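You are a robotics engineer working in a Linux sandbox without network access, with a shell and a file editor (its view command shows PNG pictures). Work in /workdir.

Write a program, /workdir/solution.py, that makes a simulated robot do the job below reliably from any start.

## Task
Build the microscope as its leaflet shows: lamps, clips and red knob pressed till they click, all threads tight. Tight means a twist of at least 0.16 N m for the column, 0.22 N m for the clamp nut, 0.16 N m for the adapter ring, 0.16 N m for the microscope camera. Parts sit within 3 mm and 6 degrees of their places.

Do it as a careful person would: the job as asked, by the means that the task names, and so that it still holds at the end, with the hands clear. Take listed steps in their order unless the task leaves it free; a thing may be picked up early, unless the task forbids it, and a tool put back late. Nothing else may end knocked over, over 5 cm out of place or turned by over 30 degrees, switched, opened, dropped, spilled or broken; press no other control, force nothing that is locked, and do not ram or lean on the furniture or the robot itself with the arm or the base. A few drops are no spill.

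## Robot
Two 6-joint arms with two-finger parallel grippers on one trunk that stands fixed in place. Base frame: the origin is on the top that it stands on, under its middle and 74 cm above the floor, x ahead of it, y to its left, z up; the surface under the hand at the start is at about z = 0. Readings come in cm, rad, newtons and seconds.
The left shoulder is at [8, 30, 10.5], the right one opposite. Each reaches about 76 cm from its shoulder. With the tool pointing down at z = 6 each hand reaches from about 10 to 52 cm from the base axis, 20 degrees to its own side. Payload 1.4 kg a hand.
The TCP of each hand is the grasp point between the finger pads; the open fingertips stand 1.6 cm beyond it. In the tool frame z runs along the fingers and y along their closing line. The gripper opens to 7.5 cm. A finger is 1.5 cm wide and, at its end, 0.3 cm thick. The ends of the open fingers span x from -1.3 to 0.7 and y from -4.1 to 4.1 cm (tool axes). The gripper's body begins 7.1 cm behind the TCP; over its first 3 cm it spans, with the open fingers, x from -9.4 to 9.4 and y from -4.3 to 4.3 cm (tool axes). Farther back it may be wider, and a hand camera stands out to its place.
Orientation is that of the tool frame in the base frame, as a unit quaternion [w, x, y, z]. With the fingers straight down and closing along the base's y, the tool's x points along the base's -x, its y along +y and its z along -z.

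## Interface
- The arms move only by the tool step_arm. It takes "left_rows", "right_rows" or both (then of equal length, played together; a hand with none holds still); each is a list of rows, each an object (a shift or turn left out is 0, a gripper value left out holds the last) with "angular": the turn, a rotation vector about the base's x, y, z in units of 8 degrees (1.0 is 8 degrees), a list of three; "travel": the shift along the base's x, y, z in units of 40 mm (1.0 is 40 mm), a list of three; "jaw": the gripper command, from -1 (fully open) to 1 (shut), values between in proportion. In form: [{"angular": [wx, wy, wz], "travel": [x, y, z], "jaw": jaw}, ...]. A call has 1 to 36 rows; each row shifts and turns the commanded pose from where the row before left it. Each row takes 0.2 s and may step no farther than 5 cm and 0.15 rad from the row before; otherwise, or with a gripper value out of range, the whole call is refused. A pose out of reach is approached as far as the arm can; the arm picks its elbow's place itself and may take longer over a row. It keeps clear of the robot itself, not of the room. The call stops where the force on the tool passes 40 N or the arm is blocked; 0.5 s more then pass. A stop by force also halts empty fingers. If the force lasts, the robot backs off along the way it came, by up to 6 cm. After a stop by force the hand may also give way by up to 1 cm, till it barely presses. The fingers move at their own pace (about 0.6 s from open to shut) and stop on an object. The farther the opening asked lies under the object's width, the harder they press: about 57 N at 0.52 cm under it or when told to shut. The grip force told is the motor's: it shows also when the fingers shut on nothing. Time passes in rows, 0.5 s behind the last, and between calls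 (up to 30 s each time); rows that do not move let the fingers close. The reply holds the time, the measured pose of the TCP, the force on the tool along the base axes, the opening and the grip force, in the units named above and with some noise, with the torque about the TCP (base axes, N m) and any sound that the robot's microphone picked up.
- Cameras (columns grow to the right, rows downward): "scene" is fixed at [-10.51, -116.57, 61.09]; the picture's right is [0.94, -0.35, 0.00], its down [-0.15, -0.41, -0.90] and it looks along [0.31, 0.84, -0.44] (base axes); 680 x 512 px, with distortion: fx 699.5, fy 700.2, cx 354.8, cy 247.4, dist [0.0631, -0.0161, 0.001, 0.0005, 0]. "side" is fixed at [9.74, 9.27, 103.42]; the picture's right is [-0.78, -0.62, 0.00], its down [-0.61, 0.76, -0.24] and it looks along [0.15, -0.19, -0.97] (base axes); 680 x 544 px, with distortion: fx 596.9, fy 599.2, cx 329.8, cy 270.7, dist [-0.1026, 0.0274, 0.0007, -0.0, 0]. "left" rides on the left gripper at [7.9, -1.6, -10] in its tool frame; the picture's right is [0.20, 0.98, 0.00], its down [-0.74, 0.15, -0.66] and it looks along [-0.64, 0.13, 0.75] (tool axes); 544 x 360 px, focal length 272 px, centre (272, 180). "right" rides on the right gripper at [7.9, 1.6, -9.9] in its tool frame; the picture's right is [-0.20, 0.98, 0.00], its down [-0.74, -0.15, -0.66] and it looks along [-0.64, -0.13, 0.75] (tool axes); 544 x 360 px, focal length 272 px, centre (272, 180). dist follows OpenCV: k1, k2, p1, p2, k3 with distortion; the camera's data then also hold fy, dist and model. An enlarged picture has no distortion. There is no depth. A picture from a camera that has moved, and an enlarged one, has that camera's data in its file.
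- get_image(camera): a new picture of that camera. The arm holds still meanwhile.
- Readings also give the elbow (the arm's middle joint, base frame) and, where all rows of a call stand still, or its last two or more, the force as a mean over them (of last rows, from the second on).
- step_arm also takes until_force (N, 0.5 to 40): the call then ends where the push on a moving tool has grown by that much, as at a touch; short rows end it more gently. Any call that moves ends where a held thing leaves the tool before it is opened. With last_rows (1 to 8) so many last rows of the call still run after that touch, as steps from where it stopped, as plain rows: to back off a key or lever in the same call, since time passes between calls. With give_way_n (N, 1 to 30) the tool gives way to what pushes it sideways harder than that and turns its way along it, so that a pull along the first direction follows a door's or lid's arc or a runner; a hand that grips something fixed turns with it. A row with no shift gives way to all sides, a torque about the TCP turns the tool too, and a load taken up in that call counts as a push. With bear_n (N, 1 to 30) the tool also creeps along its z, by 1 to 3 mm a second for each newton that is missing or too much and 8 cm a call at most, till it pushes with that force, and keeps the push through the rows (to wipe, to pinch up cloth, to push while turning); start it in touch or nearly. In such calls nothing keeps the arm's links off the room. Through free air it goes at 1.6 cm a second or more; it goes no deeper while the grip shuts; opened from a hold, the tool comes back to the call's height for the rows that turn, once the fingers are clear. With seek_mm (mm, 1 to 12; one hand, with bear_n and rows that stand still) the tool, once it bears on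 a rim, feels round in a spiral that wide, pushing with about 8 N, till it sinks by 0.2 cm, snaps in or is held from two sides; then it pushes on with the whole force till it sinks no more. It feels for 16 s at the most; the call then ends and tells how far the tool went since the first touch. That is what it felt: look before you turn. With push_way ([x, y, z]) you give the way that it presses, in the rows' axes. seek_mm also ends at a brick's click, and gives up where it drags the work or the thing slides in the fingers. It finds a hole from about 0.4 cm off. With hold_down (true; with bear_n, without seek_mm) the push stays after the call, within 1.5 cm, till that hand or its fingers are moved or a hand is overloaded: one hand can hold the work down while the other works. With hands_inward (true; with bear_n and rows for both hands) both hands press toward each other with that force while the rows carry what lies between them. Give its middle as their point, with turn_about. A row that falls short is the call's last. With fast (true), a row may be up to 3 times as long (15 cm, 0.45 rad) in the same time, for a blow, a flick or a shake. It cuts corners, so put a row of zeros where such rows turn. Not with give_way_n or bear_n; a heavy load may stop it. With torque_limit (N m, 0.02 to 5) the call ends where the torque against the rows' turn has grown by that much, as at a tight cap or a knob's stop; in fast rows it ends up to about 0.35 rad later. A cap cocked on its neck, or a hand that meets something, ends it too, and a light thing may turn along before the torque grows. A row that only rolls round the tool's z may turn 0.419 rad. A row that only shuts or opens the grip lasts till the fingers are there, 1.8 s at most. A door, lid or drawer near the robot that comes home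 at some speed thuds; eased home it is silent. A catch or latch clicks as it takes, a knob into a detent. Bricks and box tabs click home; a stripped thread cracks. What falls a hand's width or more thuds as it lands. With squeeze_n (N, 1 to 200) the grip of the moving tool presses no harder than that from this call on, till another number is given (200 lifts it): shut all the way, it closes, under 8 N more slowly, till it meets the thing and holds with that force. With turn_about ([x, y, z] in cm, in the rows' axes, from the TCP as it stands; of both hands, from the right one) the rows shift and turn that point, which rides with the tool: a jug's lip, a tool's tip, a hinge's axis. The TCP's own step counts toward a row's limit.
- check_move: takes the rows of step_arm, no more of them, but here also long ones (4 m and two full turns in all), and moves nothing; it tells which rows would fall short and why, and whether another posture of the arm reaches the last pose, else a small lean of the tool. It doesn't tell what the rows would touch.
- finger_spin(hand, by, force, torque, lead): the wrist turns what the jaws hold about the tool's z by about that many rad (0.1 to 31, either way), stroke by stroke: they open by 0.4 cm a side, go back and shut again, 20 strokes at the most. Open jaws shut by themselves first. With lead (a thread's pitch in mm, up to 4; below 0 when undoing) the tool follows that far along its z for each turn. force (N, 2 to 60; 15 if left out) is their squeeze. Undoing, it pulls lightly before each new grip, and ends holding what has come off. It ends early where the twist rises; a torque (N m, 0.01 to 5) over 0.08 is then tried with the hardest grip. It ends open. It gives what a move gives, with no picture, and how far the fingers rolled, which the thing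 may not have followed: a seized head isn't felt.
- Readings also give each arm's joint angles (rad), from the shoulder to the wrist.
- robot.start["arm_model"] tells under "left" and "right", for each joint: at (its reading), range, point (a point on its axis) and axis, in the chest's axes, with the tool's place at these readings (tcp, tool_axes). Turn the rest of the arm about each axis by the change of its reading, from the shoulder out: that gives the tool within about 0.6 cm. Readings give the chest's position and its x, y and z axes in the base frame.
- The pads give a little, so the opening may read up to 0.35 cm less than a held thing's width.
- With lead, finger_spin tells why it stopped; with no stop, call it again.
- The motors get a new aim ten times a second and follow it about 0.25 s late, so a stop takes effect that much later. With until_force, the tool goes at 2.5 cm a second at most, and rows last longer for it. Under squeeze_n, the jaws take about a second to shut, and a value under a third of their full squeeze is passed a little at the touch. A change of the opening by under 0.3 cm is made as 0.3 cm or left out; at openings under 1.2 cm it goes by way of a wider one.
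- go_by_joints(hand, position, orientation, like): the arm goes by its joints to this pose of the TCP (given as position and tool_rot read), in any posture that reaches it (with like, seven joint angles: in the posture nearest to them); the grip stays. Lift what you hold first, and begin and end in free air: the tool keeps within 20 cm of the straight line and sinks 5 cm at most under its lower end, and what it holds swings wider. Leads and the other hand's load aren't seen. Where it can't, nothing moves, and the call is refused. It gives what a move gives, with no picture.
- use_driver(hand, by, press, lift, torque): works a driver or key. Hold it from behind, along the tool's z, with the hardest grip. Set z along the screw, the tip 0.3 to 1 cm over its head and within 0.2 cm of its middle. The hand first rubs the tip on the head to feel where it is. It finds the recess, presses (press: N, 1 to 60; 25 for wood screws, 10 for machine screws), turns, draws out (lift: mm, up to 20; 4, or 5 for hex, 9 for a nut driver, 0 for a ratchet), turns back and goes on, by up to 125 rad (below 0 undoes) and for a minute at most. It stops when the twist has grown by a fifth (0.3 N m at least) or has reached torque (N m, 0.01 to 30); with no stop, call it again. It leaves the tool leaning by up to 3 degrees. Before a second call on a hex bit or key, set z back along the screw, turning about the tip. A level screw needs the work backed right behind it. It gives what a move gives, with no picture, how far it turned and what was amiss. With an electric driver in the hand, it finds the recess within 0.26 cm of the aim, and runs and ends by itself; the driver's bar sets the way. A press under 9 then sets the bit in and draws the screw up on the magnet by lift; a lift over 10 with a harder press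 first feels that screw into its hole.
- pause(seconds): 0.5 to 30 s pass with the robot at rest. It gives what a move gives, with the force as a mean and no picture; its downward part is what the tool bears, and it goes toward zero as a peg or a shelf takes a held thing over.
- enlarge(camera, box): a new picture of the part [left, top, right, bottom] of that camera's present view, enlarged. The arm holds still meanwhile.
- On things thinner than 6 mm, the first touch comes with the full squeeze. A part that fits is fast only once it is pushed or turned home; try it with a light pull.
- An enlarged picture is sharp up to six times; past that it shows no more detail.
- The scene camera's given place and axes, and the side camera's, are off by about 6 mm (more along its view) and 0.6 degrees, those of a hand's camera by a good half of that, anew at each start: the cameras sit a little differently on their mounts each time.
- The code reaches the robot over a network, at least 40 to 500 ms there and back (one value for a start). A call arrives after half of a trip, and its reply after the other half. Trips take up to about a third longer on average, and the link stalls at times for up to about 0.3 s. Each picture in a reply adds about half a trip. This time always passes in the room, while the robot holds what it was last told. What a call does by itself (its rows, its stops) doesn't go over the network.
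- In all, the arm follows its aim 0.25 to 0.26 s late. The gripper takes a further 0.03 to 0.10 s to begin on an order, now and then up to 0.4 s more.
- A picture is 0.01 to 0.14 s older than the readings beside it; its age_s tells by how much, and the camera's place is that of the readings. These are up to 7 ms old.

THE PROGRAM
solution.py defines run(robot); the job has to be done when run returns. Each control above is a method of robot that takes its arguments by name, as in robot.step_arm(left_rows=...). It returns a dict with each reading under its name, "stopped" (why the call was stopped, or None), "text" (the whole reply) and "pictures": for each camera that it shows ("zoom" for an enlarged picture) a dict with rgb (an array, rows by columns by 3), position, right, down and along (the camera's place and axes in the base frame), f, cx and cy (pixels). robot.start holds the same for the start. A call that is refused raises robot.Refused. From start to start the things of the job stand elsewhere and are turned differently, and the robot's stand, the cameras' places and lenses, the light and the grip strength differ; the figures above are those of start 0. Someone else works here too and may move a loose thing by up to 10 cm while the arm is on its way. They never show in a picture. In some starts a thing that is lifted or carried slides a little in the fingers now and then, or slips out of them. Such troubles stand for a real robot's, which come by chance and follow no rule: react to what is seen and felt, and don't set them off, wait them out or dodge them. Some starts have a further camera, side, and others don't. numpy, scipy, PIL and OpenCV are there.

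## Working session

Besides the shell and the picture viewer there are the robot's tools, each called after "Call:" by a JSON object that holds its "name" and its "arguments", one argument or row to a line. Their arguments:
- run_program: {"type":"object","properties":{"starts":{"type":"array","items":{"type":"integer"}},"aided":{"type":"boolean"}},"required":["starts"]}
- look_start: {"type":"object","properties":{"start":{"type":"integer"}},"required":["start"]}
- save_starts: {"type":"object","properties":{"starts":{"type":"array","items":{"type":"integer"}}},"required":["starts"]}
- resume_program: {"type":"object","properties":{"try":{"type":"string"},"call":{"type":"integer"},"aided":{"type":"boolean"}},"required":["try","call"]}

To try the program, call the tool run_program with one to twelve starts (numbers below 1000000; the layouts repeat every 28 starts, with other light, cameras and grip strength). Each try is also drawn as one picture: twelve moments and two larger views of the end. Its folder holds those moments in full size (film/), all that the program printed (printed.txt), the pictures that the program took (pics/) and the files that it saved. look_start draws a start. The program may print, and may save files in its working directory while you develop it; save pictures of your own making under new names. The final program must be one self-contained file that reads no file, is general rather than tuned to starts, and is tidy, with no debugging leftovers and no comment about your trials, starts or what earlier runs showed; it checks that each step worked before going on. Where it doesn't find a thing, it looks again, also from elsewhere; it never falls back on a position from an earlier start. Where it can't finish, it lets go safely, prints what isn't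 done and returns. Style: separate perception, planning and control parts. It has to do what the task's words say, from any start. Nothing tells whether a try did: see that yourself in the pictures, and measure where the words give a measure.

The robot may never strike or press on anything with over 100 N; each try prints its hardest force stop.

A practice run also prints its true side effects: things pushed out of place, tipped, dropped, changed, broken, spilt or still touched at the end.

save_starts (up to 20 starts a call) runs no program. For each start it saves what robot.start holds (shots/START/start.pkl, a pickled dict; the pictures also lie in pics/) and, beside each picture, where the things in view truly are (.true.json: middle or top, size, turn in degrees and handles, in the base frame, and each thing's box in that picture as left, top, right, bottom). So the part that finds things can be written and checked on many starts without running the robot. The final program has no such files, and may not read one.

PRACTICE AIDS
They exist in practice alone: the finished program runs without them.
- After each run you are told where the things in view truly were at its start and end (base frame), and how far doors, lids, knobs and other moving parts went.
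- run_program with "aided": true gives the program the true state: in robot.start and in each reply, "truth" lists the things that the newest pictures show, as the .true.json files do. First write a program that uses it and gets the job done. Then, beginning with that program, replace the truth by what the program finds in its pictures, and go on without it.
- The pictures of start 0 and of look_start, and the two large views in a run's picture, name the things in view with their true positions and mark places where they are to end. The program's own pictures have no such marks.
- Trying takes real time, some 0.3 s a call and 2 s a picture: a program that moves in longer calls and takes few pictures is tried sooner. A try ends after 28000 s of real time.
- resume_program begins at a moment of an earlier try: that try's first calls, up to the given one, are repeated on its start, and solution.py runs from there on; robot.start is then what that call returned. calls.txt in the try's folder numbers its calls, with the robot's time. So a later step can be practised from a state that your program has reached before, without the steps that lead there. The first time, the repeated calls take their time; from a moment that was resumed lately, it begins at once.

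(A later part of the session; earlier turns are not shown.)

```bash
cd /workdir && cat src/f_find.py src/d_sight.py
```

```text
from e_belief import *

# =====================================================================================
# Perception, part 3: searching a picture for a thing whose place is not known.
# =====================================================================================

PICTURE, FOCAL = np.array([544, 360]), 272.4
KIT_AREA, TABLE_AREA = ((9.0, 53.0), (-58.0, 37.0)), ((-4.0, 60.0), (-62.0, 45.0))


class Paint:
    """Spots on a shape and round it, with the colour that the shape has there."""

    def __init__(self, view, shape, place, around=(), most=14):
        eye, middle = view.camera[:3, 3], apply(place, shape.middle)
        corners = view.project(apply(place, shape.skin(1.0)))
        low, high = corners.min(0), corners.max(0)
        step = np.sqrt(np.prod(high - low)) / 36
        grid = np.stack(np.meshgrid(*[np.arange(a - 6 * step, b + 6 * step, step) for a, b in zip(low, high)]), -1)
        rays = view.rays(grid.reshape(-1, 2))
        length, which, colour = cast([(shape, place), *around], eye, rays)
        tone = np.log(colour + 25).astype(np.float32)
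        picture, own, near = tone.reshape(*grid.shape[:2], 3), (which == 0).reshape(grid.shape[:2]), np.ones((3, 3), np.uint8)
        even = (cv2.dilate(picture, near) - cv2.erode(picture, near)).max(2) < 0.3
        inner = np.flatnonzero(cv2.erode(np.uint8(own), near) & even)
        apart = cv2.distanceTransform(np.uint8(~own), cv2.DIST_L2, 3).ravel()
        outer = np.flatnonzero((apart > 2.5) & (apart < 4.5) & (which < 0))
        hue = np.round((tone[inner, 0] - tone[inner, 2]) / 0.8) + 5 * (colour[inner].max(1) < 90)
        groups = sorted([inner[hue == h] for h in np.unique(hue)], key=len, reverse=True)
        groups = [g for g in groups if len(g) > 0.03 * len(inner)]
        random = np.random.default_rng(0)
        groups = [random.permutation(g)[:most if i == 0 else most // 3] for i, g in enumerate(groups)]
        groups.append(random.permutation(outer)[:most // 2])
        spots = np.concatenate(groups)
        depth = np.where(which[spots] == 0, length[spots], np.linalg.norm(middle - eye))
        self.points = apply(inv(place), eye + depth[:, None] * rays[spots])
        self.group = np.repeat(np.arange(len(groups)), [len(g) for g in groups])
        self.tone, self.around = tone[spots], self.group == len(groups) - 1
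        self.tone[self.around] = np.median(tone[groups[0]], axis=0)

    def agreement(self, view, pixels, free):
        """How well, from 0 to 1, the picture has these colours at the pixels (..., spot, 2) that are free."""
        miss = view.sample(pixels) - self.tone
        light = miss.mean(-1)
        hue = ((miss - light[..., None]) ** 2).sum(-1) / (0.17 + 0.3 * self.tone.std(1)) ** 2
        like = np.exp(-0.5 * (hue + (np.maximum(np.abs(light + 0.05) - 0.3, 0) / 0.2) ** 2))
        shares = [((like * free)[..., self.group == g].sum(-1) + 0.25) / (free[..., self.group == g].sum(-1) + 0.5)
                  for g in range(self.group.max() + 1)]
        merit = shares[0] * (1 - 0.5 * shares[-1])
        for share in shares[1:-1] if self.around.any() else ():
            merit = merit * (0.5 + 0.5 * share)
        return merit


def free_map(view, things):
    """A coarse picture that is 1 where no thing is in the way."""
    grid = np.stack(np.meshgrid(*[np.arange(2, n, 4) for n in view.size]), -1)
    free = cast(things, view.camera[:3, 3], view.rays(grid.reshape(-1, 2)))[1] < 0
    return cv2.erode(np.uint8(free.reshape(grid.shape[:2])), np.ones((2, 2)))


def is_free(view, free, pixels):
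    cells = np.clip((pixels + 0.5) * free.shape[::-1] / view.size, 0, np.subtract(free.shape[::-1], 1)).astype(int)
    return view.inside(pixels, 1) & (free[cells[..., 1], cells[..., 0]] > 0)


def scan(view, shape, rests, area, free, most=3):
    """The likeliest places of a shape in a view; rests are the poses that it may have over a point of the table."""
    eye = view.camera[:3, 3]
    size = np.ptp(apply(rests[0], shape.skin(1.0)), axis=0)
    step = max(0.05 * size[:2].max(), 0.18)
    spots = np.stack(np.meshgrid(*[np.arange(*span, step) for span in area], [0.0]), -1).reshape(-1, 3)
    lifted = spots + EZ * apply(rests[0], shape.middle)[2]
    spots = spots[is_free(view, free, view.project(lifted)) & (unit(eye - lifted)[:, 2] > 0.35)]
    if not len(spots):
        return []
    rests = [shifted(rest, -apply(rest, shape.middle) * (1, 1, 0)) for rest in rests]
    small = view.reduced(int(np.clip(0.9 * step / view.pixel_size(np.median(spots, axis=0)), 1, 6)))
    tiles = np.unique(np.round(unit(eye - spots)[:, :2] / np.clip(2.6 / size[2], 0.3, 3)), axis=0, return_inverse=True)[1].ravel()
    hopes = []
    for tile in range(tiles.max() + 1):
        some = spots[tiles == tile]
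        for index, rest in enumerate(rests):
            if index % 6 == 0:
                paint = Paint(view, shape, shifted(rests[min(index + 3, len(rests) - 1)], some.mean(0)))
            pixels = small.project(apply(rest, paint.points) + some[:, None])
            shown = is_free(small, free, pixels)
            merit = paint.agreement(small, pixels, shown) * np.minimum(shown.mean(1) / 0.7, 1) ** 2
            hopes += [(merit[i], index, some[i]) for i in np.argsort(-merit)[:600] if merit[i] > 0.15]
    bunches = {}
    for merit, index, spot in sorted(hopes, key=lambda hope: -hope[0])[:4000]:
        bunches.setdefault((index // 6, *np.round(spot[:2] / 7)), []).append((merit, shifted(rests[index], spot)))
    peaks = []
    for bunch in [bunch[:200] for bunch in bunches.values()][:14]:
        outline = Outline(small, shape, bunch[0][1], most=80)
        if len(outline.points) >= 12:
            pixels = small.project(np.array([apply(place, outline.points) for _, place in bunch]))
            merits = outline.response(pixels).mean(1) * np.sqrt([merit for merit, _ in bunch])
            peaks.append((merits.max(), bunch[merits.argmax()][1]))
    best = []
    for merit, place in sorted(peaks, key=lambda peak: -peak[0]):
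        if all(gap(place, other)[0] > 1.0 or gap(place, other)[1] > 0.4 for _, other in best):
            best.append((merit, place))
    return [place for merit, place in best[:most] if merit > 0.6 * best[0][0]]


def in_plane(place, shift, yaw, height=0.02, tilt=0.15):
    """Covariance of a thing that stands on something level."""
    turn = carry(pose(turn=place[:3, :3].T))
    return turn @ spread((shift, shift, height), (tilt, tilt, yaw)) @ turn.T


def likeness(fit, shape, around=()):
    """How much, from 0 to 1, a fit looks like the thing itself."""
    if fit.count < 20:
        return 0.0
    view, paint = fit.view, Paint(fit.view, shape, fit.place, [*around, *fit.view.hidden_by], 45)
    pixels = view.project(apply(fit.place, paint.points))
    skin = apply(fit.place, shape.skin(1.0))
    skin = skin[thinned(len(skin), 150)]
    shown = view.inside(view.project(skin)).mean() * share_seen(view.camera[:3, 3], skin, [*around, *view.hidden_by])
    return (fit.share * np.sqrt(paint.agreement(view, pixels, view.inside(pixels)))
            * min(1, shown / (0.6 if shape.reach > 10 else 0.8)))


class Eyes:
    """Takes pictures with the hands' cameras and keeps the belief in step with them."""

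    def __init__(self, robot, belief):
        self.robot, self.belief, self.hints, self.seen, self.missed = robot, belief, {}, set(), set()

    def view(self, picture, hand):
        belief = self.belief
        return View(picture, hand, belief.place(hand + " eye"), self.in_the_way(hand))

    def in_the_way(self, hand):
        """What a hand's camera sees of the robot."""
        belief = self.belief
        own_arm = link_things(hand, belief.errors[hand].true_joints())[:2]
        return [*belief.hand_things(hand), *own_arm, *belief.arm_things(OTHER[hand]), (MAST, np.eye(4))]

    def picture(self, hand):
        return self.view(self.robot.get_image(camera=hand)["pictures"][hand], hand)

    def close_up(self, hand, points, margin=1.0):
        """An enlarged picture round some points."""
        local = apply(inv(self.belief.place(hand + " eye")), points)
        pixels = PICTURE / 2 + FOCAL * local[:, :2] / np.maximum(local[:, 2:], 1)
        size = np.ptp(pixels, axis=0) + 2 * margin * FOCAL / max(local[:, 2].min(), 5)
        size = PICTURE * np.clip((size / PICTURE).max(), 1 / 5, 1)
        if size[0] > 0.8 * PICTURE[0]:
            return self.picture(hand)
        corner = np.clip((pixels.min(0) + pixels.max(0) - size) / 2, 0, PICTURE - size)
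        reply = self.robot.enlarge(camera=hand, box=[int(a) for a in (*corner, *(corner + size))])
        return self.view(reply["pictures"]["zoom"], hand)

    def fit(self, view, name, shape=None, **options):
        belief, eye = self.belief, view.hand + " eye"
        view.camera = belief.place(eye)
        view.hidden_by = self.in_the_way(view.hand)
        if name.endswith("fingers"):
            view.hidden_by = view.hidden_by[1:]
        return Fit(view, shape or shape_of(name), belief.place(name), belief.doubt(name, eye),
                   belief.things([name]), **options)

    def accept(self, name, fit):
        view = fit.view
        self.belief.fuse(name, view.hand + " eye", inv(view.camera) @ fit.place, fit.information, fit.pull)

    def measure(self, view, name, least=0.62):
        """Fit a known thing in a view and take the result in if it is sound."""
        fit = self.fit(view, name)
        fit.sound = fit.count >= 25 and fit.share >= least and fit.surprise < 5.5
        if fit.sound:
            self.accept(name, fit)
        if fit.sound or fit.count > 100:
            (self.seen if fit.sound else self.missed).add(self.belief.root(name))
        return fit

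    def measure_widely(self, view, name):
        """Fit a thing that may lie some way off the place where it is believed to be."""
        arms = [link for link in self.belief.lineage(name) if link in ARMS and self.belief.parent[link] == "base"]
        slack = [(name, spread((0.07, 0.07, 0.25) if arms else 0.35, 3))] + [(arm, spread(0, (0, 0, 4))) for arm in arms]
        for link, more in slack:
            self.belief.loosen(link, more)
        found = self.measure(view, name, 0.7).sound
        for link, more in () if found else slack:
            self.belief.loosen(link, -more)
        return found

    def measure_fingers(self, view):
        name, opening = view.hand + " fingers", self.belief.opening[view.hand]
        fit = self.fit(view, name, fingers_shape(round(opening, 2)), rim_only=True)
        if fit.share > 0.75 and fit.surprise < 5.5:
            self.accept(name, fit)

    def measure_all(self, view):
        """Fit the known things that a view shows fairly large, the surest first."""
        belief = self.belief
        shown = [name for name in belief.names()
                 if view.inside(view.project(apply(belief.place(name), shape_of(name).middle)), -20)
                 and shape_of(name).reach > 12 * view.pixel_size(belief.place(name)[:3, 3])]
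        return {name: self.measure(view, name, 0.7) for name in sorted(shown, key=lambda n: -shape_of(n).reach)}

    def sightings(self, view, name, shape, poses, area):
        """The places in an area of the table where a view may show a thing, as (likeness, fit), the likeliest first."""
        belief, eye, others, found = self.belief, view.hand + " eye", self.belief.things(), []
        view.camera = belief.place(eye)
        free = free_map(view, view.hidden_by + others)
        for side, rests in enumerate(poses):
            for place in scan(view, shape, rests, area, free):
                if all(shape_of(other).reach < shape.reach for other in belief.clashing(shape, place)):
                    belief.put(name, place, in_plane(place, 0.1 * shape.reach + 0.2, 4))
                    fit = Fit(view, shape, place, belief.doubt(name, eye), others)
                    fit.rest, fit.doubt, fit.odds = place, belief.doubt(name, eye), 0.85 if side else 1.0
                    found.append((fit.odds * likeness(fit, shape, others), fit))
                    belief.forget(name)
        return sorted(found, key=lambda sighting: -sighting[0])

    def search(self, view, name, poses, area, sure):
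        """Look for a thing in a view, and closer at what is likeliest; an unsure sighting is kept as a hint."""
        belief, shape = self.belief, self.belief.with_fittings(name)
        for merit, first in self.sightings(view, name, shape, poses, area)[:1]:
            if merit < 0.3:
                break
            others = belief.things(belief.clashing(shape, first.place))
            close = self.close_up(view.hand, apply(first.place, shape.skin(1.0)), 1.5)
            fit = Fit(close, shape, first.place, first.doubt / 10, others)
            log("sighting", name, close.n, merit, first.odds * likeness(fit, shape, others), fit.share, fit.place[:2, 3])
            merit = first.odds * likeness(fit, shape, others)
            if merit > sure:
                place = turned(first.rest, EZ * rotvec(fit.place @ inv(first.rest))[2], first.rest[:3, 3])
                belief.put(name, pose((*fit.place[:2, 3], place[2, 3]), place[:3, :3]), in_plane(place, 5, 8))
                self.accept(name, fit)
                self.hints.pop(name, None)
                return True
            if merit > max(0.3, self.hints.get(name, (0,))[0]):
                self.hints[name] = merit, apply(fit.place, shape.middle)
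        return False
from c_kit import *

# =====================================================================================
# Perception, part 1: pictures, and shapes fitted to their edges.
# =====================================================================================


class View:
    """One picture of a hand's camera."""

    def __init__(self, picture, hand, camera, hidden_by=()):
        self.rgb, self.hand, self.camera, self.hidden_by = picture["rgb"], hand, camera, list(hidden_by)
        self.f, self.centre = float(picture["f"]), np.array([picture["cx"], picture["cy"]]) - 0.5
        self.size = np.array(self.rgb.shape[1::-1])
        self.tone = cv2.GaussianBlur(np.log(self.rgb.astype(np.float32) + 25), (0, 0), 0.8)
        self.level = cv2.GaussianBlur(self.rgb.astype(np.float32) / 255, (0, 0), 0.7)

    def reduced(self, times):
        small = cv2.resize(self.rgb, None, fx=1 / times, fy=1 / times, interpolation=cv2.INTER_AREA)
        cx, cy = (self.centre + 0.5) / times
        return View(dict(rgb=small, f=self.f / times, cx=cx, cy=cy), self.hand, self.camera, self.hidden_by)

    def project(self, points):
        c = apply(inv(self.camera), points)
        return self.centre + self.f * c[..., :2] / np.maximum(c[..., 2:], 1e-3)

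    def rays(self, pixels):
        return unit(np.c_[(pixels - self.centre) / self.f, np.ones(len(pixels))]) @ self.camera[:3, :3].T

    def inside(self, pixels, margin=2):
        return ((pixels > margin) & (pixels < self.size - 1 - margin)).all(-1)

    def sample(self, pixels, image=None):
        image = self.tone if image is None else image
        flat = pixels.reshape(-1, 2).astype(np.float32)
        padded = np.vstack([flat, np.zeros((-len(flat) % 1024 or 1024, 2), np.float32)]).reshape(-1, 1024, 2)
        values = cv2.remap(image, padded, None, cv2.INTER_LINEAR, borderMode=cv2.BORDER_REPLICATE)
        return values.reshape(padded.size // 2, -1)[:len(flat)].reshape(*pixels.shape[:-1], values[0, 0].size)

    def motion(self, place, points):
        """How the pixels of a thing's points move with a twist of the thing: (point, 2, 6)."""
        local = inv(self.camera) @ place
        c = apply(local, points)
        slope = np.zeros((len(c), 2, 3))
        slope[:, 0, 0] = slope[:, 1, 1] = 1
        slope[:, :, 2] = -c[:, :2] / c[:, 2:]
        slope = (slope * self.f / c[:, 2, None, None]) @ local[:3, :3]
        return np.concatenate([slope, np.cross(points[:, None], slope)], axis=2)

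    def pixel_size(self, point):
        """The length that a pixel spans at a point."""
        return max(apply(inv(self.camera), point)[2], 5.0) / self.f


class Outline:
    """The edges of a shape that should show in a view, with the colour step expected at each."""

    def __init__(self, view, shape, place, around=(), most=300, rim_only=False):
        eye, scale = view.camera[:3, 3], view.pixel_size(apply(place, shape.middle))
        points, tangents = shape.edges(place, eye, 3.0 * scale)
        keep = np.flatnonzero(view.inside(view.project(apply(place, points)), 4))
        keep = keep[thinned(len(keep), 3 * most)]
        points, tangents = points[keep], tangents[keep]
        world = apply(place, points)
        pixels = view.project(world)
        normals = unit(view.project(world + 0.01 * tangents @ place[:3, :3].T) - pixels)[:, ::-1] * (1, -1)
        probes = np.vstack([pixels + k * normals for k in (0, -1.2, 1.2, -2.6, 2.6)])
        things = [(shape, place), *around, *view.hidden_by]
        length, which, colour = (a.reshape(5, len(points), *a.shape[1:]) for a in cast(things, eye, view.rays(probes)))
        depth = np.linalg.norm(world - eye, axis=1)
        covered = (which[1:] > 0) & (length[1:] < depth - 0.3 - 6 * scale)
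        seen = (length[0] > depth - 0.06 - 2 * scale) & ~covered.any(0)
        tone = np.log(colour + 25)
        step = tone[2] - tone[1]
        steady = (np.abs(tone[3] - tone[1]).max(1) < 0.12) & (np.abs(tone[4] - tone[2]).max(1) < 0.12)
        free = (which[1] < 0) != (which[2] < 0)
        dark = np.where((which[1] < 0)[:, None], colour[2], colour[1]).max(1) < 90
        step[free] = np.where(dark[free, None], np.where(which[1, free] < 0, -0.5, 0.5)[:, None], 0)
        strength = np.linalg.norm(step, axis=1)
        jump = np.abs(np.minimum(length[1], 1e3) - np.minimum(length[2], 1e3)) > 0.6 + 12 * scale
        plain = free if rim_only else free | (strength > 0.2) | jump & (strength > 0.1)
        keep = np.flatnonzero(seen & steady & plain)
        keep = keep[thinned(len(keep), most)]
        self.view, self.points, self.normals = view, points[keep], normals[keep]
        self.firm = (free | (np.abs(colour[2] - colour[1]).max(1) > 40))[keep]
        self.step = np.where((strength[keep] > 0.45)[:, None], unit(step[keep]), 0)

    def strength(self, change):
        return np.where(self.step.any(1), np.maximum((change * self.step).sum(-1), 0), np.linalg.norm(change, axis=-1))

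    def response(self, pixels, width=1.0):
        """How well, from 0 to 1, the picture shows each edge at these pixels (..., edge, 2), give or take a width."""
        across = 0.8 * width * self.normals
        change = self.strength(self.view.sample(pixels + across) - self.view.sample(pixels - across))
        return np.minimum(change / (0.2 * width ** 0.3), 1)

    def match(self, pixels, span):
        """For each edge the offset along its normal of the likeliest step in the picture (nan if none)."""
        offsets = np.arange(-np.ceil(span) - 1, np.ceil(span) + 1.01, 0.5)
        spots = pixels + offsets[:, None, None] * self.normals
        along, level = self.normals[:, ::-1] * (1, -1), self.view.level
        r = self.strength(sum(self.view.sample(spots + k * along + 0.8 * self.normals, level)
                              - self.view.sample(spots + k * along - 0.8 * self.normals, level) for k in (-1, 0, 1)) / 3)
        peak = (r[1:-1] >= r[:-2]) & (r[1:-1] > r[2:]) & (r[1:-1] > 0.022)
        near = np.exp(-0.5 * (offsets[1:-1, None] / (0.6 * span + 0.5)) ** 2)
        merit = np.where(peak, np.sqrt(np.minimum(r[1:-1], 0.25)) * near, 0)
        best, column = merit.argmax(0) + 1, np.arange(len(pixels))
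        a, b, c = r[best - 1, column], r[best, column], r[best + 1, column]
        found = offsets[best] + 0.25 * (a - c) / np.minimum(a - 2 * b + c, -1e-9)
        return np.where(merit.max(0) > 0, found, np.nan)


def thinned(count, most):
    return np.linspace(0, count - 1, min(count, most)).astype(int)


class Fit:
    """A shape's place as a picture shows it, starting from a guess and the guess's covariance.

    place is the result, information and pull its weight and gradient as twists of the shape, share the part
    of its edges that were found, and surprise how far it lies from the guess in standard deviations."""

    def __init__(self, view, shape, guess, doubt, around=(), rim_only=False):
        self.view, self.place, self.share, self.count, self.surprise = view, guess, 0.0, 0, 0.0
        scale = view.pixel_size(apply(guess, shape.middle))
        self.tolerance = max(1.0, 0.04 / scale)
        left = self.hunt(shape, doubt, around, rim_only)
        outline = Outline(view, shape, self.place, around, 150, rim_only)
        if len(outline.points) < 12:
            return
        weight = np.linalg.inv(doubt + 1e-9 * np.eye(6))
        slopes = np.einsum("ni,nij->nj", outline.normals, view.motion(self.place, outline.points))
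        span = min(2.5 * np.sqrt(np.einsum("ni,ij,nj->n", slopes, left, slopes).max()), 14)
        for span in np.geomspace(max(span, 3 * self.tolerance), 2 * self.tolerance, 3 if span < 7 else 5):
            outline = Outline(view, shape, self.place, around, 300, rim_only)
            if len(outline.points) < 12:
                return
            offsets = outline.match(view.project(apply(self.place, outline.points)), span)
            slopes = np.einsum("ni,nij->nj", outline.normals, view.motion(self.place, outline.points))
            found, offsets = np.isfinite(offsets), np.nan_to_num(offsets)
            away, x = untwist(inv(guess) @ self.place), np.zeros(6)
            for width in (0.6, 0.4, 0.3, 0.3):
                w = found / (1 + ((offsets - slopes @ x) / (width * span)) ** 2) ** 2 / (0.45 * span) ** 2
                self.information = slopes.T @ (slopes * w[:, None])
                x = np.linalg.solve(self.information + weight, slopes.T @ (w * offsets) - weight @ away)
            self.place, misses = self.place @ twist(x), offsets - slopes @ x
        self.pull, self.count = slopes.T @ (w * misses), len(misses)
        self.share = np.average(found & (np.abs(misses) < self.tolerance), weights=0.2 + 0.8 * outline.firm)
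        self.surprise = np.sqrt((away + x) @ weight @ (away + x))
        self.blur(shape, scale)

    def hunt(self, shape, doubt, around, rim_only):
        """Try the outline at the places that the doubt allows, from coarse to fine; tells the doubt that is left."""
        for _ in range(4):
            values, vectors = np.linalg.eigh(doubt)
            root = vectors * np.sqrt(np.maximum(values, 0))
            outline = Outline(self.view, shape, self.place, around, 100, rim_only)
            if len(outline.points) < 12:
                break
            slopes = np.einsum("ni,nij->nj", outline.normals, self.view.motion(self.place, outline.points)) @ root
            _, gains, ways = np.linalg.svd(slopes / np.sqrt(len(slopes)), full_matrices=False)
            if gains[0] < 1.3 * self.tolerance:
                break
            step = 1.3
            while np.prod(1 + 2 * np.floor(3.2 * gains / step)) > 9000:
                step *= 1.15
            counts = np.floor(3.2 * gains / step)
            grid = np.stack(np.meshgrid(*[np.arange(-n, n + 1) * step / gain for n, gain in zip(counts, gains + 1e-9)]), -1)
            grid = grid.reshape(-1, 6)[(grid.reshape(-1, 6) ** 2).sum(1) < 13]
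            twists = grid @ ways @ root.T
            turns = Rotation.from_rotvec(twists[:, 3:]).as_matrix()
            pixels = self.view.project(apply(self.place, outline.points @ turns.transpose(0, 2, 1) + twists[:, None, :3]))
            merit = outline.response(pixels, max(1.0, 0.55 * step)).mean(1) - 0.008 * (grid ** 2).sum(1)
            self.place = self.place @ twist(twists[merit.argmax()])
            root = root @ ways.T * np.minimum(1, 0.6 * step / (gains + 1e-9))
            doubt = root @ root.T
        return doubt

    def blur(self, shape, scale):
        """Allow for errors that all edges share: those of the shape's measures and of the picture's sharpness."""
        sight = shape.middle - apply(inv(self.place), self.view.camera[:3, 3])
        slack = np.hypot(0.012, 0.12 * scale)
        floor = np.diag(np.repeat([slack, 1.3 * slack / shape.reach], 3) ** 2)
        floor[:3, :3] += np.outer(sight, sight) * (1.3 * slack / shape.reach) ** 2
        about = carry(pose(shape.middle))
        soften = np.linalg.inv(np.eye(6) + self.information @ about @ floor @ about.T)
        self.information, self.pull = soften @ self.information, soften @ self.pull
```

```bash
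cd /workdir && cat src/h_grasp.py
```

```text
from g_plan import *

# =====================================================================================
# Planning, part 2: where each part belongs, and how to hold it on its way there.
# =====================================================================================

PAD = np.array([(x, 0, z) for x in np.arange(-2.5, 0.6, 0.1) for z in np.arange(-0.8, 1.45, 0.1)
                if x > -0.57 - 0.86 * (1.44 - z)])
LEANS = np.arange(-84, 91, 7) * DEG


class Grip:
    """Two opposite faces of a part: their distance, the heights they span, and the fingertips' height.

    Flat faces are met with the hand heading along them; round ones (along is None) from any side.
    A spare grip serves to move the part about or to steady it, but not to put it home.  All is told in a frame that
    is the part's own one turned by some angle about x."""

    leans, slack = LEANS, 1.3

    def __init__(self, width, span, tip, at=(0, 0), along=None, leeway=0, cost=0.0, spare=False, tipped=0):
        self.width, self.span, self.tip, self.at, self.cost, self.spare = width, span, tip, at, cost, spare
        self.frame = pose(turn=rot(EX * tipped * DEG))
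        self.middle = apply(self.frame, (*at, tip + 0.5))
        self.opening, self.ajar = min(width + self.slack, OPEN), min(width + 0.9, OPEN)
        self.round_about = self.opening if along is None else OPEN
        self.headings = DEG * (np.arange(0, 360, 12) if along is None else
                               np.add.outer((along, along + 180), np.arange(-leeway, leeway + 1, 12)).ravel())

    def attitudes(self, attempt):
        """Headings and leans to try; those of each further attempt lie between the ones before."""
        sideways, over = wrap(attempt * np.array([0.382, 0.586]), 1)
        return product(self.headings + sideways * 12 * DEG * (len(self.headings) > 2), self.leans + over * 5 * DEG)

    def tool(self, heading, lean):
        """The tool's pose in the part's frame."""
        turn = tool_turn(heading, lean)
        pad = PAD @ turn.T
        height = pad[:, 2] - pad[:, 2].min() + self.tip
        middle = pad[(height >= self.span[0]) & (height <= self.span[1])].mean(0)
        return self.frame @ pose((*(self.at - middle[:2]), self.tip - pad[:, 2].min()), turn)


class Pinch(Grip):
    """A spare grip on a narrow flange, from the side and with the fingers' straight edges."""

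    leans, slack = np.array([83, 88]) * DEG, 2.4

    def tool(self, heading, lean):
        turn = tool_turn(heading, lean)
        return pose(EZ * self.tip - turn @ (0.58, 0, 0.4), turn)


class Thread:
    """The twist (N m) that makes it tight, a squeeze (N) that slips well above that, and what turns along with it."""

    def __init__(self, tight, squeeze, drags=None):
        self.tight, self.squeeze, self.drags = tight, squeeze, drags


class Part:
    """joint tells how the part is joined to its host, and seat is its pose on that.

    Heights over the seat: depth is where it first meets the host, and rest where it stops before it is pressed or
    screwed; from slide it may go the rest of the way by itself.  The first lead of its way down is a loose fit.
    lift is how far it has to rise out of its holder, and play how far its yaw may be off (None: any yaw will do).
    sag is how it tilts (degrees about x and y) as long as it isn't clamped."""

    def __init__(self, joint, host, seat, depth, grips, rest=0.0, slide=0.0, lead=0.0, lift=0.0, play=None, weight=0.0,
                 sag=(0, 0), thread=None):
        self.thread = thread
        self.joint, self.host, self.seat, self.depth, self.grips = joint, host, upright(*seat), depth, grips
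        self.rest, self.slide, self.lead, self.lift, self.weight = rest, slide, lead, lift, weight
        self.any_yaw, self.play = play is None, np.inf if play is None else play * DEG
        self.sag = pose(EZ * 2.6 * np.hypot(*sag) * DEG, rot(np.r_[sag, 0] * DEG))


def on_stud(z, grips, joint="loose", **options):
    return Part(joint, "base", (*COLUMN_AT, z), 22.56 - z, grips, **options)


def on_shaft(z, grips, **options):
    return on_stud(z, grips, lead=1.7, **options)


def far_ring(width, height, tip):
    return Grip(width, (0, height), tip, (0, -ARM_LENGTH), cost=0.5, spare=True)


PARTS = {
    "knob": Part("click", "base", (*KNOB_AT, 2.28), 1.04, [Grip(2.22, (0, 1.55), 0.4)], rest=0.24),
    "plate": Part("loose", "base", (*STAGE_AT, 2.0), 0.5, [Grip(5.98, (0, 0.56), -0.1), Grip(5.98, (0, 0.56), 0.25, cost=2)],
                  slide=0.5, lift=0.3),
    **{f"clip {i + 1}": Part("click", "base", (*at, 2.87), 0.7, [Grip(1.14, (0.2, 1.15), 0.42, along=90, leeway=48)],
                             rest=0.1, lift=0.7, play=3) for i, at in enumerate(CLIPS_AT)},
    **{f"lamp {i + 1}": Part("click", "base", (*at, 3.19), 1.0, [Grip(1.5, (0, 2.3), 0.95)], rest=0.2, lift=1.0, play=3)
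       for i, at in enumerate(LAMPS_AT)},
    "column": Part("thread", "base", (*COLUMN_AT, 2.58), 1.47,
                   [Grip(2.0, (5, 18), z, cost=0.01 * z) for z in (7, 10, 13, 15.5)], rest=0.6, lift=2.0, weight=3.5,
                   thread=Thread(0.16, 50)),
    "collar": on_shaft(7.57, [Grip(3.56, (0, 1.18), 0.25)], slide=11),
    "lamp bracket": on_shaft(8.77, [Grip(3.4, (0, 1.96), 0.25), far_ring(6.6, 0.95, 0.25)], slide=10, play=0.8,
                             sag=(1.3, 0)),
    "spacer": on_shaft(10.77, [Grip(3.0, (0, 4.47), z) for z in (1.2, 2.6)], slide=8),
    "ring light": Part("loose", "lamp bracket", (0, -ARM_LENGTH, 0.28), 0.67, [Grip(5.6, (0, 2.19), 0.95)]),
    "focus arm": on_shaft(15.27, [Grip(3.6, (0, 3.96), z) for z in (0.8, 2.0)] + [far_ring(5.2, 2.96, 0.8)],
                          slide=3, play=0.8, weight=2.0, sag=(1.2, 0)),
    "screen bracket": on_shaft(19.27, [Grip(3.4, (0, 1.56), 0.25)]
                               + [Grip(2.3, (0, 1.76), 0.25, (x, 0), 0, spare=True) for x in (7, 9.5, 12)]
                               + [Grip(1.76, (-1.15, 1.15), -1.1, (x, 0.88), 0, spare=True, tipped=90) for x in (11, 13.5)],
                               play=0.8, sag=(0, 6.5)),
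    "washer": on_stud(20.87, [Grip(3.0, (0, 0.28), -0.3)], slide=0.9, lift=0.5, sag=(0, 6.5)),
    "nut": on_stud(21.17, [Grip(3.6, (0.8, 2.1), 0.5)], "thread", rest=0.75, thread=Thread(0.22, 40, "screen bracket")),
    "lens": Part("loose", "focus arm", (0, -ARM_LENGTH, -3.01), 5.97,
                 [Grip(3.42, (6.5, 8.89), 6.75), Pinch(4.4, (5.97, 6.48), 6.2, spare=True)], weight=2.0),
    "adapter": Part("thread", "lens", (0, 0, 8.89), 0.57, [Grip(3.6, (0, 1.78), 0.25)], rest=0.25, thread=Thread(0.16, 20)),
    "camera": Part("thread", "adapter", (0, 0, 1.78), 0.57,
                   [Grip(4.8, (1.05, 3.95), z, along=a) for a in (0, 90) for z in (1.2, 2.0, 2.8)], rest=0.25,
                   thread=Thread(0.16, 22, "lens")),
    "monitor": Part("loose", "screen bracket", (9.47, 0, 0.66), 1.1,
                    [Grip(1.4, (0, 7.15), z, (x, 0), 0, cost=0.05 * abs(x))
                     for x in (-4.3, -2, 2, 4.3) for z in (2.5, 3.5, 4.5, 5.4)], lift=1.5, play=3, weight=1.5),
}


def seat_of(belief, name, z=0.0, yaw=0.0):
    return belief.place(PARTS[name].host) @ PARTS[name].seat @ upright(0, 0, z, yaw)


def least_clearance(room, tools, body, limit=1.0):
    """The least clearance over some tool poses; -1 if one is out of reach."""
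    postures = [room.reach(tool) for tool in tools]
    if any(q is None for q in postures):
        return -1.0
    least = limit
    for q in postures:
        least = min(least, room.clearance(q, body, limit))
        if least < 0:
            break
    return least


def way_out(room, tool, body, length=4.5):
    """The pose at the end of the freest straight way out from a tool pose, or None."""
    here, back = least_clearance(room, [tool], body), -tool[:3, 2]
    ahead = unit((tool[:3, 3] - arm_foot(room.hand)) * (1, 1, 0))
    best, most = None, 0.0
    for far in (length, 0.6 * length, 1.6 * length):
        for way in (back, EZ, unit(back + EZ), unit(back * (1, 1, 0)), unit(back * (1, 1, 0.3)), unit(EZ + 0.25 * ahead)):
            tools = [shifted(tool, s * way) for s in np.linspace(0, far, 2 + int(far / 0.8))[1:]]
            end = least_clearance(room, tools[-1:], body, 1.6) if way.any() else -1
            if end > most + 0.1 and least_clearance(room, tools, body) > min(here - 0.08, 0.35):
                best, most = tools[-1], end
        if most > 1.2:
            break
    return best if most > 0.5 else None


class Putting:
    """How a held part is brought home: its yaw on the seat, how far it slides by itself, and a cost."""

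    def __init__(self, room, name, grip, hold, yaw):
        part, self.yaw, self.cost = PARTS[name], yaw, np.inf
        self.tool = seat_of(room.belief, name, 0, yaw) @ hold
        shut, ajar = (hand_body(room.hand, round(min(grip.width + more, OPEN), 1)) for more in (0, 0.9))
        clear = least_clearance(room, [shifted(self.tool, EZ * (part.depth + 1.0))], shut)
        heights = np.linspace(part.depth, 0, 2 + int(part.depth / 0.8)) if part.slide > 1 else (part.depth, part.slide)
        self.slide = np.inf
        for height in heights if clear > 0.15 else ():
            here = least_clearance(room, [shifted(self.tool, EZ * height)], ajar)
            if here < (0.5 if height > part.slide > 1 or self.slide <= part.slide else 0.03):
                break
            self.slide, clear = height, min(clear, here)
        if self.slide <= part.slide:
            room_left = min(joint_room(room.reach(shifted(self.tool, EZ * z))) for z in (self.slide, part.depth + 1.0))
            self.cost = (tight_cost(clear) + 0.15 * self.slide + 4 * max(0, 0.2 - room_left)
                         + press_cost(room, part, self.tool))


def tight_cost(clearance):
    return 0.25 / (clearance + 0.1)


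def press_cost(room, part, tool):
    """A press is firmest where it leaves the soft wrist unloaded."""
    q = room.reach(tool) if part.joint == "click" else None
    return 0.0 if q is None else 8 * np.linalg.norm(weight_torques(room.hand, q)[3:])


def puttings(room, name, grip, hold):
    """The ways to put a part home that is held so (the tool's pose in its frame), the best first."""
    yaws = [] if grip.spare else np.arange(0, 360, 12) * DEG if PARTS[name].any_yaw else [0.0]
    return sorted([p for p in (Putting(room, name, grip, hold, yaw) for yaw in yaws) if p.cost < np.inf],
                  key=lambda p: p.cost)


class Taking:
    """One way for a hand to hold a part."""

    def __init__(self, hand, grip, heading, lean):
        self.hand, self.grip, self.heading, self.lean = hand, grip, heading, lean
        self.hold, self.body = grip.tool(heading, lean), hand_body(hand, round(grip.opening, 1))

    def cost_at(self, room, place, lift):
        """The cost of taking the part at a place and lifting it; infinite where that can't be done."""
        tool = place @ self.hold
        low, high = room.reach(tool), room.reach(shifted(tool, EZ * lift))
        clear = -1 if low is None or high is None else room.clearance(low, self.body, 0.6)
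        if clear < 0.1:
            return np.inf
        return (tight_cost(clear) + self.grip.cost + 0.5 * abs(self.lean - 20 * DEG) + 4 * max(0, 0.2 - joint_room(high))
                + 0.1 * np.abs(low[4:] - (np.pi / 2, 0)).sum() + 0.07 * max(0, -SIDE[self.hand] * tool[1, 3] - 12))


@lru_cache(4)
def all_takings(name, attempt):
    """The holds in which the open hand is clear of the part itself."""
    takings = [Taking(hand, grip, *attitude) for hand in SIDE for grip in PARTS[name].grips for attitude in grip.attitudes(attempt)]
    return [t for t in takings if shape_of(name).distance(inv(t.hold), t.body.points, 0.5) > 0.3]


def ranked(pairs):
    """The (cost, choice) pairs that are possible, the cheapest first."""
    return sorted([pair for pair in pairs if pair[0] < np.inf], key=lambda pair: pair[0])


class Planner:
    """Chooses how to get one part from where it is to its seat; shunned are (hand, tool pose) pairs that have failed."""

    def __init__(self, belief, name, shunned=(), attempt=0):
        self.belief, self.name, self.part, self.onward, self.shunned = belief, name, PARTS[name], {}, shunned
        self.takings = all_takings(name, attempt)
        self.rooms = {hand: Room(belief, hand, other_arm=False) for hand in SIDE}
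        self.without = {hand: Room(belief, hand, [name, *belief.riders(name)], other_arm=False) for hand in SIDE}

    def onward_cost(self, taking):
        key = taking.hand, taking.grip, taking.lean, self.part.any_yaw or taking.heading
        if key not in self.onward:
            ways = puttings(self.without[taking.hand], self.name, taking.grip, taking.hold)
            self.onward[key] = ways[0].cost if ways else np.inf
        return self.onward[key]

    def pickings(self, lift):
        place = self.belief.place(self.name)
        found = ranked((t.cost_at(self.rooms[t.hand], place, lift), t) for t in self.takings)
        return ranked((cost + self.drawback(t, place @ t.hold), t) for cost, t in found)

    def drawback(self, taking, tool):
        """The cost of taking a part unseen, or much as in an attempt that did not come off."""
        eye = apply(tool, CAMERA_MOUNT[taking.hand][:3, 3] - 2 * EZ)
        return (2.0 * self.without[taking.hand].hides(eye, tool[:3, 3])
                + sum(2.5 * max(0, 1 - gap(tool, old)[1] / 0.8) for hand, old in self.shunned if hand == taking.hand))

    def direct(self):
        """Holds that serve from where the part lies all the way to its seat."""
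        return ranked((cost + self.onward_cost(t), t) for cost, t in self.pickings(self.part.lift + 1.5))

    def first_holds(self, spots):
        """The holds to start with, those that need no change of hold first."""
        yield from self.direct()[:25]
        for cost, way in self.detours(self.pickings(self.part.lift + 1.5), spots)[:25]:
            yield cost, way.first

    def in_place(self):
        """Holds for setting right a part that is on its host already."""
        seat = seat_of(self.belief, self.name, 0, self.part.any_yaw * yaw_of(self.belief.local[self.name]))
        return ranked((cost + t.cost_at(self.without[t.hand], seat, 0) - 0.12 * np.hypot(*t.grip.at)
                       + press_cost(self.without[t.hand], self.part, seat @ t.hold), t) for cost, t in self.pickings(0))

    def finals(self, most, lowest=-np.inf):
        """Some good holds for putting the part home, in which no point of the hand is below a height on the part."""
        takings = [t for t in self.takings if apply(t.hold, t.body.points)[:, 2].min() > lowest]
        return some_of(ranked((self.onward_cost(t), t) for t in takings), most)

    def best_at(self, choices, place, lift):
        return ranked((cost + t.cost_at(self.without[t.hand], place, lift), t) for cost, t in choices)

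    def partners(self, first, finals):
        return [(cost, t) for cost, t in finals if t.hand != first.hand and hands_apart(first, t) > 2.4]

    def by_table(self, firsts, seconds, spots):
        """Ways to set the part aside with one of the first holds, so that it can be taken with one of the second."""
        firsts, found = some_of(firsts, 40), []
        skin, tree = shape_of(self.name).skin(1.0), self.without["left"].trees[0][0]
        for spot in spots if seconds else ():
            for yaw in np.arange(0, 360, 30) * DEG:
                place = upright(*spot, 0, yaw)
                if tree.query(apply(place, skin), distance_upper_bound=4)[0].min() > 3:
                    down = self.best_at(firsts, place, 3)
                    up = self.best_at(seconds, place, 3) if down else []
                    found += [(down[0][0] + up[0][0] + 2 / len(up), Detour(down[0][1], place))] if up else []
            if len(found) > 25:
                break
        return found

    def resting_places(self, taking, spots):
        return ranked(self.by_table([(0.0, taking)], [(0.0, taking)], spots))

    def by_hand(self, firsts):
        """Ways to pass the part from one of the first holds to the other hand."""
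        finals, found = self.finals(12), []
        partners = {first: self.partners(first, finals) for _, first in firsts}
        firsts = [(cost, first) for cost, first in firsts if partners[first]]
        for _ in range(2000 if firsts else 0):
            place = upright(*RANDOM.uniform((16, -32, 6, 0), (42, 26, 18, 2 * np.pi)))
            place = place @ pose(turn=rot(EY * RANDOM.uniform(-0.6, 0.6)))
            for cost, first in self.best_at([firsts[i] for i in RANDOM.permutation(len(firsts))[:6]], place, 1)[:1]:
                for more, final in self.best_at(partners[first], place, 1)[:1]:
                    postures = {t.hand: joints_for(t.hand, place @ t.hold) for t in (first, final)}
                    bodies = {t.hand: t.body.holding(shape_of(self.name), inv(t.hold)) for t in (first, final)}
                    if min(arms_apart(self.belief, postures),
                           *[self.without[hand].clearance(postures[hand], bodies[hand]) for hand in SIDE]) > 2.0:
                        found.append((cost + more + 0.3 * tilt_of(place), Detour(first, place, final)))
            if len(found) > 25:
                break
        return found

    def detours(self, firsts, spots):
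        """Ways to get from one of the first holds to a final one, if need be by table and then from hand to hand."""
        found = self.by_table(firsts, self.finals(90, 0.13), spots) + self.by_hand(firsts)
        if not found:
            finals = self.finals(6)
            givers = [(0.0, t) for t in self.takings if abs(t.lean - 0.2) < 0.5 and self.partners(t, finals)]
            found = self.by_table(firsts, [givers[i] for i in thinned(len(givers), 90)], spots)
        return ranked(found)


class Detour:
    """A change of hold: the first hold brings the part to a place, on the table or within the taker's reach."""

    def __init__(self, first, place, taker=None):
        self.first, self.place, self.taker = first, place, taker


def some_of(choices, most):
    """A sample of the better choices."""
    return [choices[i] for i in thinned(min(len(choices), 5 * most), most)]


def hands_apart(first, second):
    points = apply(inv(first.hold) @ second.hold, second.body.points)
    opening = round(first.grip.opening, 1)
    return min(shape.distance(np.eye(4), points, 5.0)
               for shape in (fingers_shape(opening), palm_shape(opening), camera_shape(first.hand)))


def arms_apart(belief, postures, openings=None):
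    left, right = (belief.arm_things(hand, postures[hand], openings and openings[hand]) for hand in SIDE)
    points = np.vstack([apply(place, shape.skin(1.3)) for shape, place in left])
    return min(shape.distance(place, points, 5.0) for shape, place in right)


class Turning:
    """The longest stroke that a hand can make round a seated part: its first heading and its length."""

    def __init__(self, room, name, grip, lean):
        self.belief, self.name, self.hand, self.grip, self.lean = room.belief, name, room.hand, grip, lean
        self.body, self.whole = hand_body(room.hand, round(grip.round_about, 1)), self
        self.first, angles = 0.0, np.arange(0, 360, 6) * DEG
        free = [room.reach(tool, 0.1) is not None and room.reach(shifted(tool, EZ), 0.07) is not None
                and least_clearance(room, [tool], self.body) > 0.5 for tool in map(self.tool, angles)]
        start, count = longest_run(free * 2)
        self.length = min(count - 1, 24) * 6 * DEG
        self.first = self.heading((start + (count - 1) / 2) * 6 * DEG - self.length / 2)

    @property
    def cost(self):
        return self.grip.cost + 0.5 * abs(self.lean - 30 * DEG) - self.length

    @property
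    def is_useful(self):
        """A square part can be gripped afresh only a quarter turn back."""
        return self.length > (29 if is_round(self.name) else 95) * DEG

    def heading(self, angle):
        return self.first - angle

    def tool(self, angle, height=0.0):
        """The tool's pose at an angle along the stroke."""
        return seat_of(self.belief, self.name, height) @ self.grip.tool(self.heading(angle), self.lean)

    def arc(self, start, end, height=0.0):
        return [self.tool(angle, height) for angle in np.linspace(start, end, 2 + int(abs(end - start) / (7.9 * DEG)))]

    def beside(self, helper, opening):
        """The longest part of the stroke that keeps clear of the other arm; a square part is kept hold of meanwhile."""
        angles, part, other = np.arange(0, self.length + 0.01, 12 * DEG), copy(self), OTHER[self.hand]
        own, margin = (self.grip.round_about, 2.4) if is_round(self.name) else (self.grip.width, 1.75)
        free = [arms_apart(self.belief, {self.hand: joints_for(self.hand, self.tool(angle)), other: helper},
                           {self.hand: own, other: opening}) > margin for angle in angles]
        if not all(free):
            start, count = longest_run(free)
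            part.first, part.length = self.heading(angles[start]), (count - 1) * 12 * DEG
        return part


def longest_run(flags):
    """Where the longest run of true flags begins, and its length."""
    runs = [[*flags, False].index(False, i) - i for i in range(len(flags))]
    return int(np.argmax(runs)), max(runs)


def turnings(belief, name):
    """The ways to turn a part on its thread, the best first."""
    found = []
    for hand in SIDE:
        room = Room(belief, hand, [name], other_arm=False)
        for grip in {grip.tip: grip for grip in PARTS[name].grips}.values():
            for lean in grip.leans[grip.leans > 0]:
                skin = hand_body(hand, round(grip.round_about, 1)).points
                if all(shape_of(name).distance(upright(0, 0, 0, yaw), apply(grip.tool(0, lean), skin), 1.0) > 0.3
                       for yaw in (0, np.pi / 4)):
                    found.append(Turning(room, name, grip, lean))
    return sorted([turning for turning in found if turning.is_useful], key=lambda turning: turning.cost)


def steadied_turnings(belief, name):
    """Ways to turn a part, each with a hold of the other hand on what would turn along."""
    held, found = PARTS[name].thread.drags, []
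    holds, ways = Planner(belief, held).in_place(), turnings(belief, name)
    for hand in SIDE:
        best = sorted([way for way in ways if way.hand == hand], key=lambda way: -way.grip.tip)[:4]
        for cost, taking in some_of([(cost, t) for cost, t in holds if t.hand != hand and t.grip.spare], 50):
            helper = joints_for(taking.hand, belief.place(held) @ taking.hold)
            parts = [way.beside(helper, taking.grip.ajar) for way in best]
            found += [(part.cost + 0.3 * cost, (part, taking)) for part in parts if part.length > 29 * DEG]
    return ranked(found)


def anchorings(belief, planner):
    """Holds of the right hand on the screen bracket that leave the left one room at the focus arm."""
    def postures(name, hand):
        return [(cost, t, joints_for(hand, belief.place(name) @ t.hold))
                for cost, t in planner(name).in_place() if t.hand == hand and t.grip.spare]

    rings = postures("focus arm", "left")[:3]
    return [(cost, t) for cost, t, q in postures("screen bracket", "right")[:40]
            if any(arms_apart(belief, {"left": ring, "right": q}, dict(left=OPEN, right=t.grip.width)) > 3.5 for _, _, ring in rings)]
```

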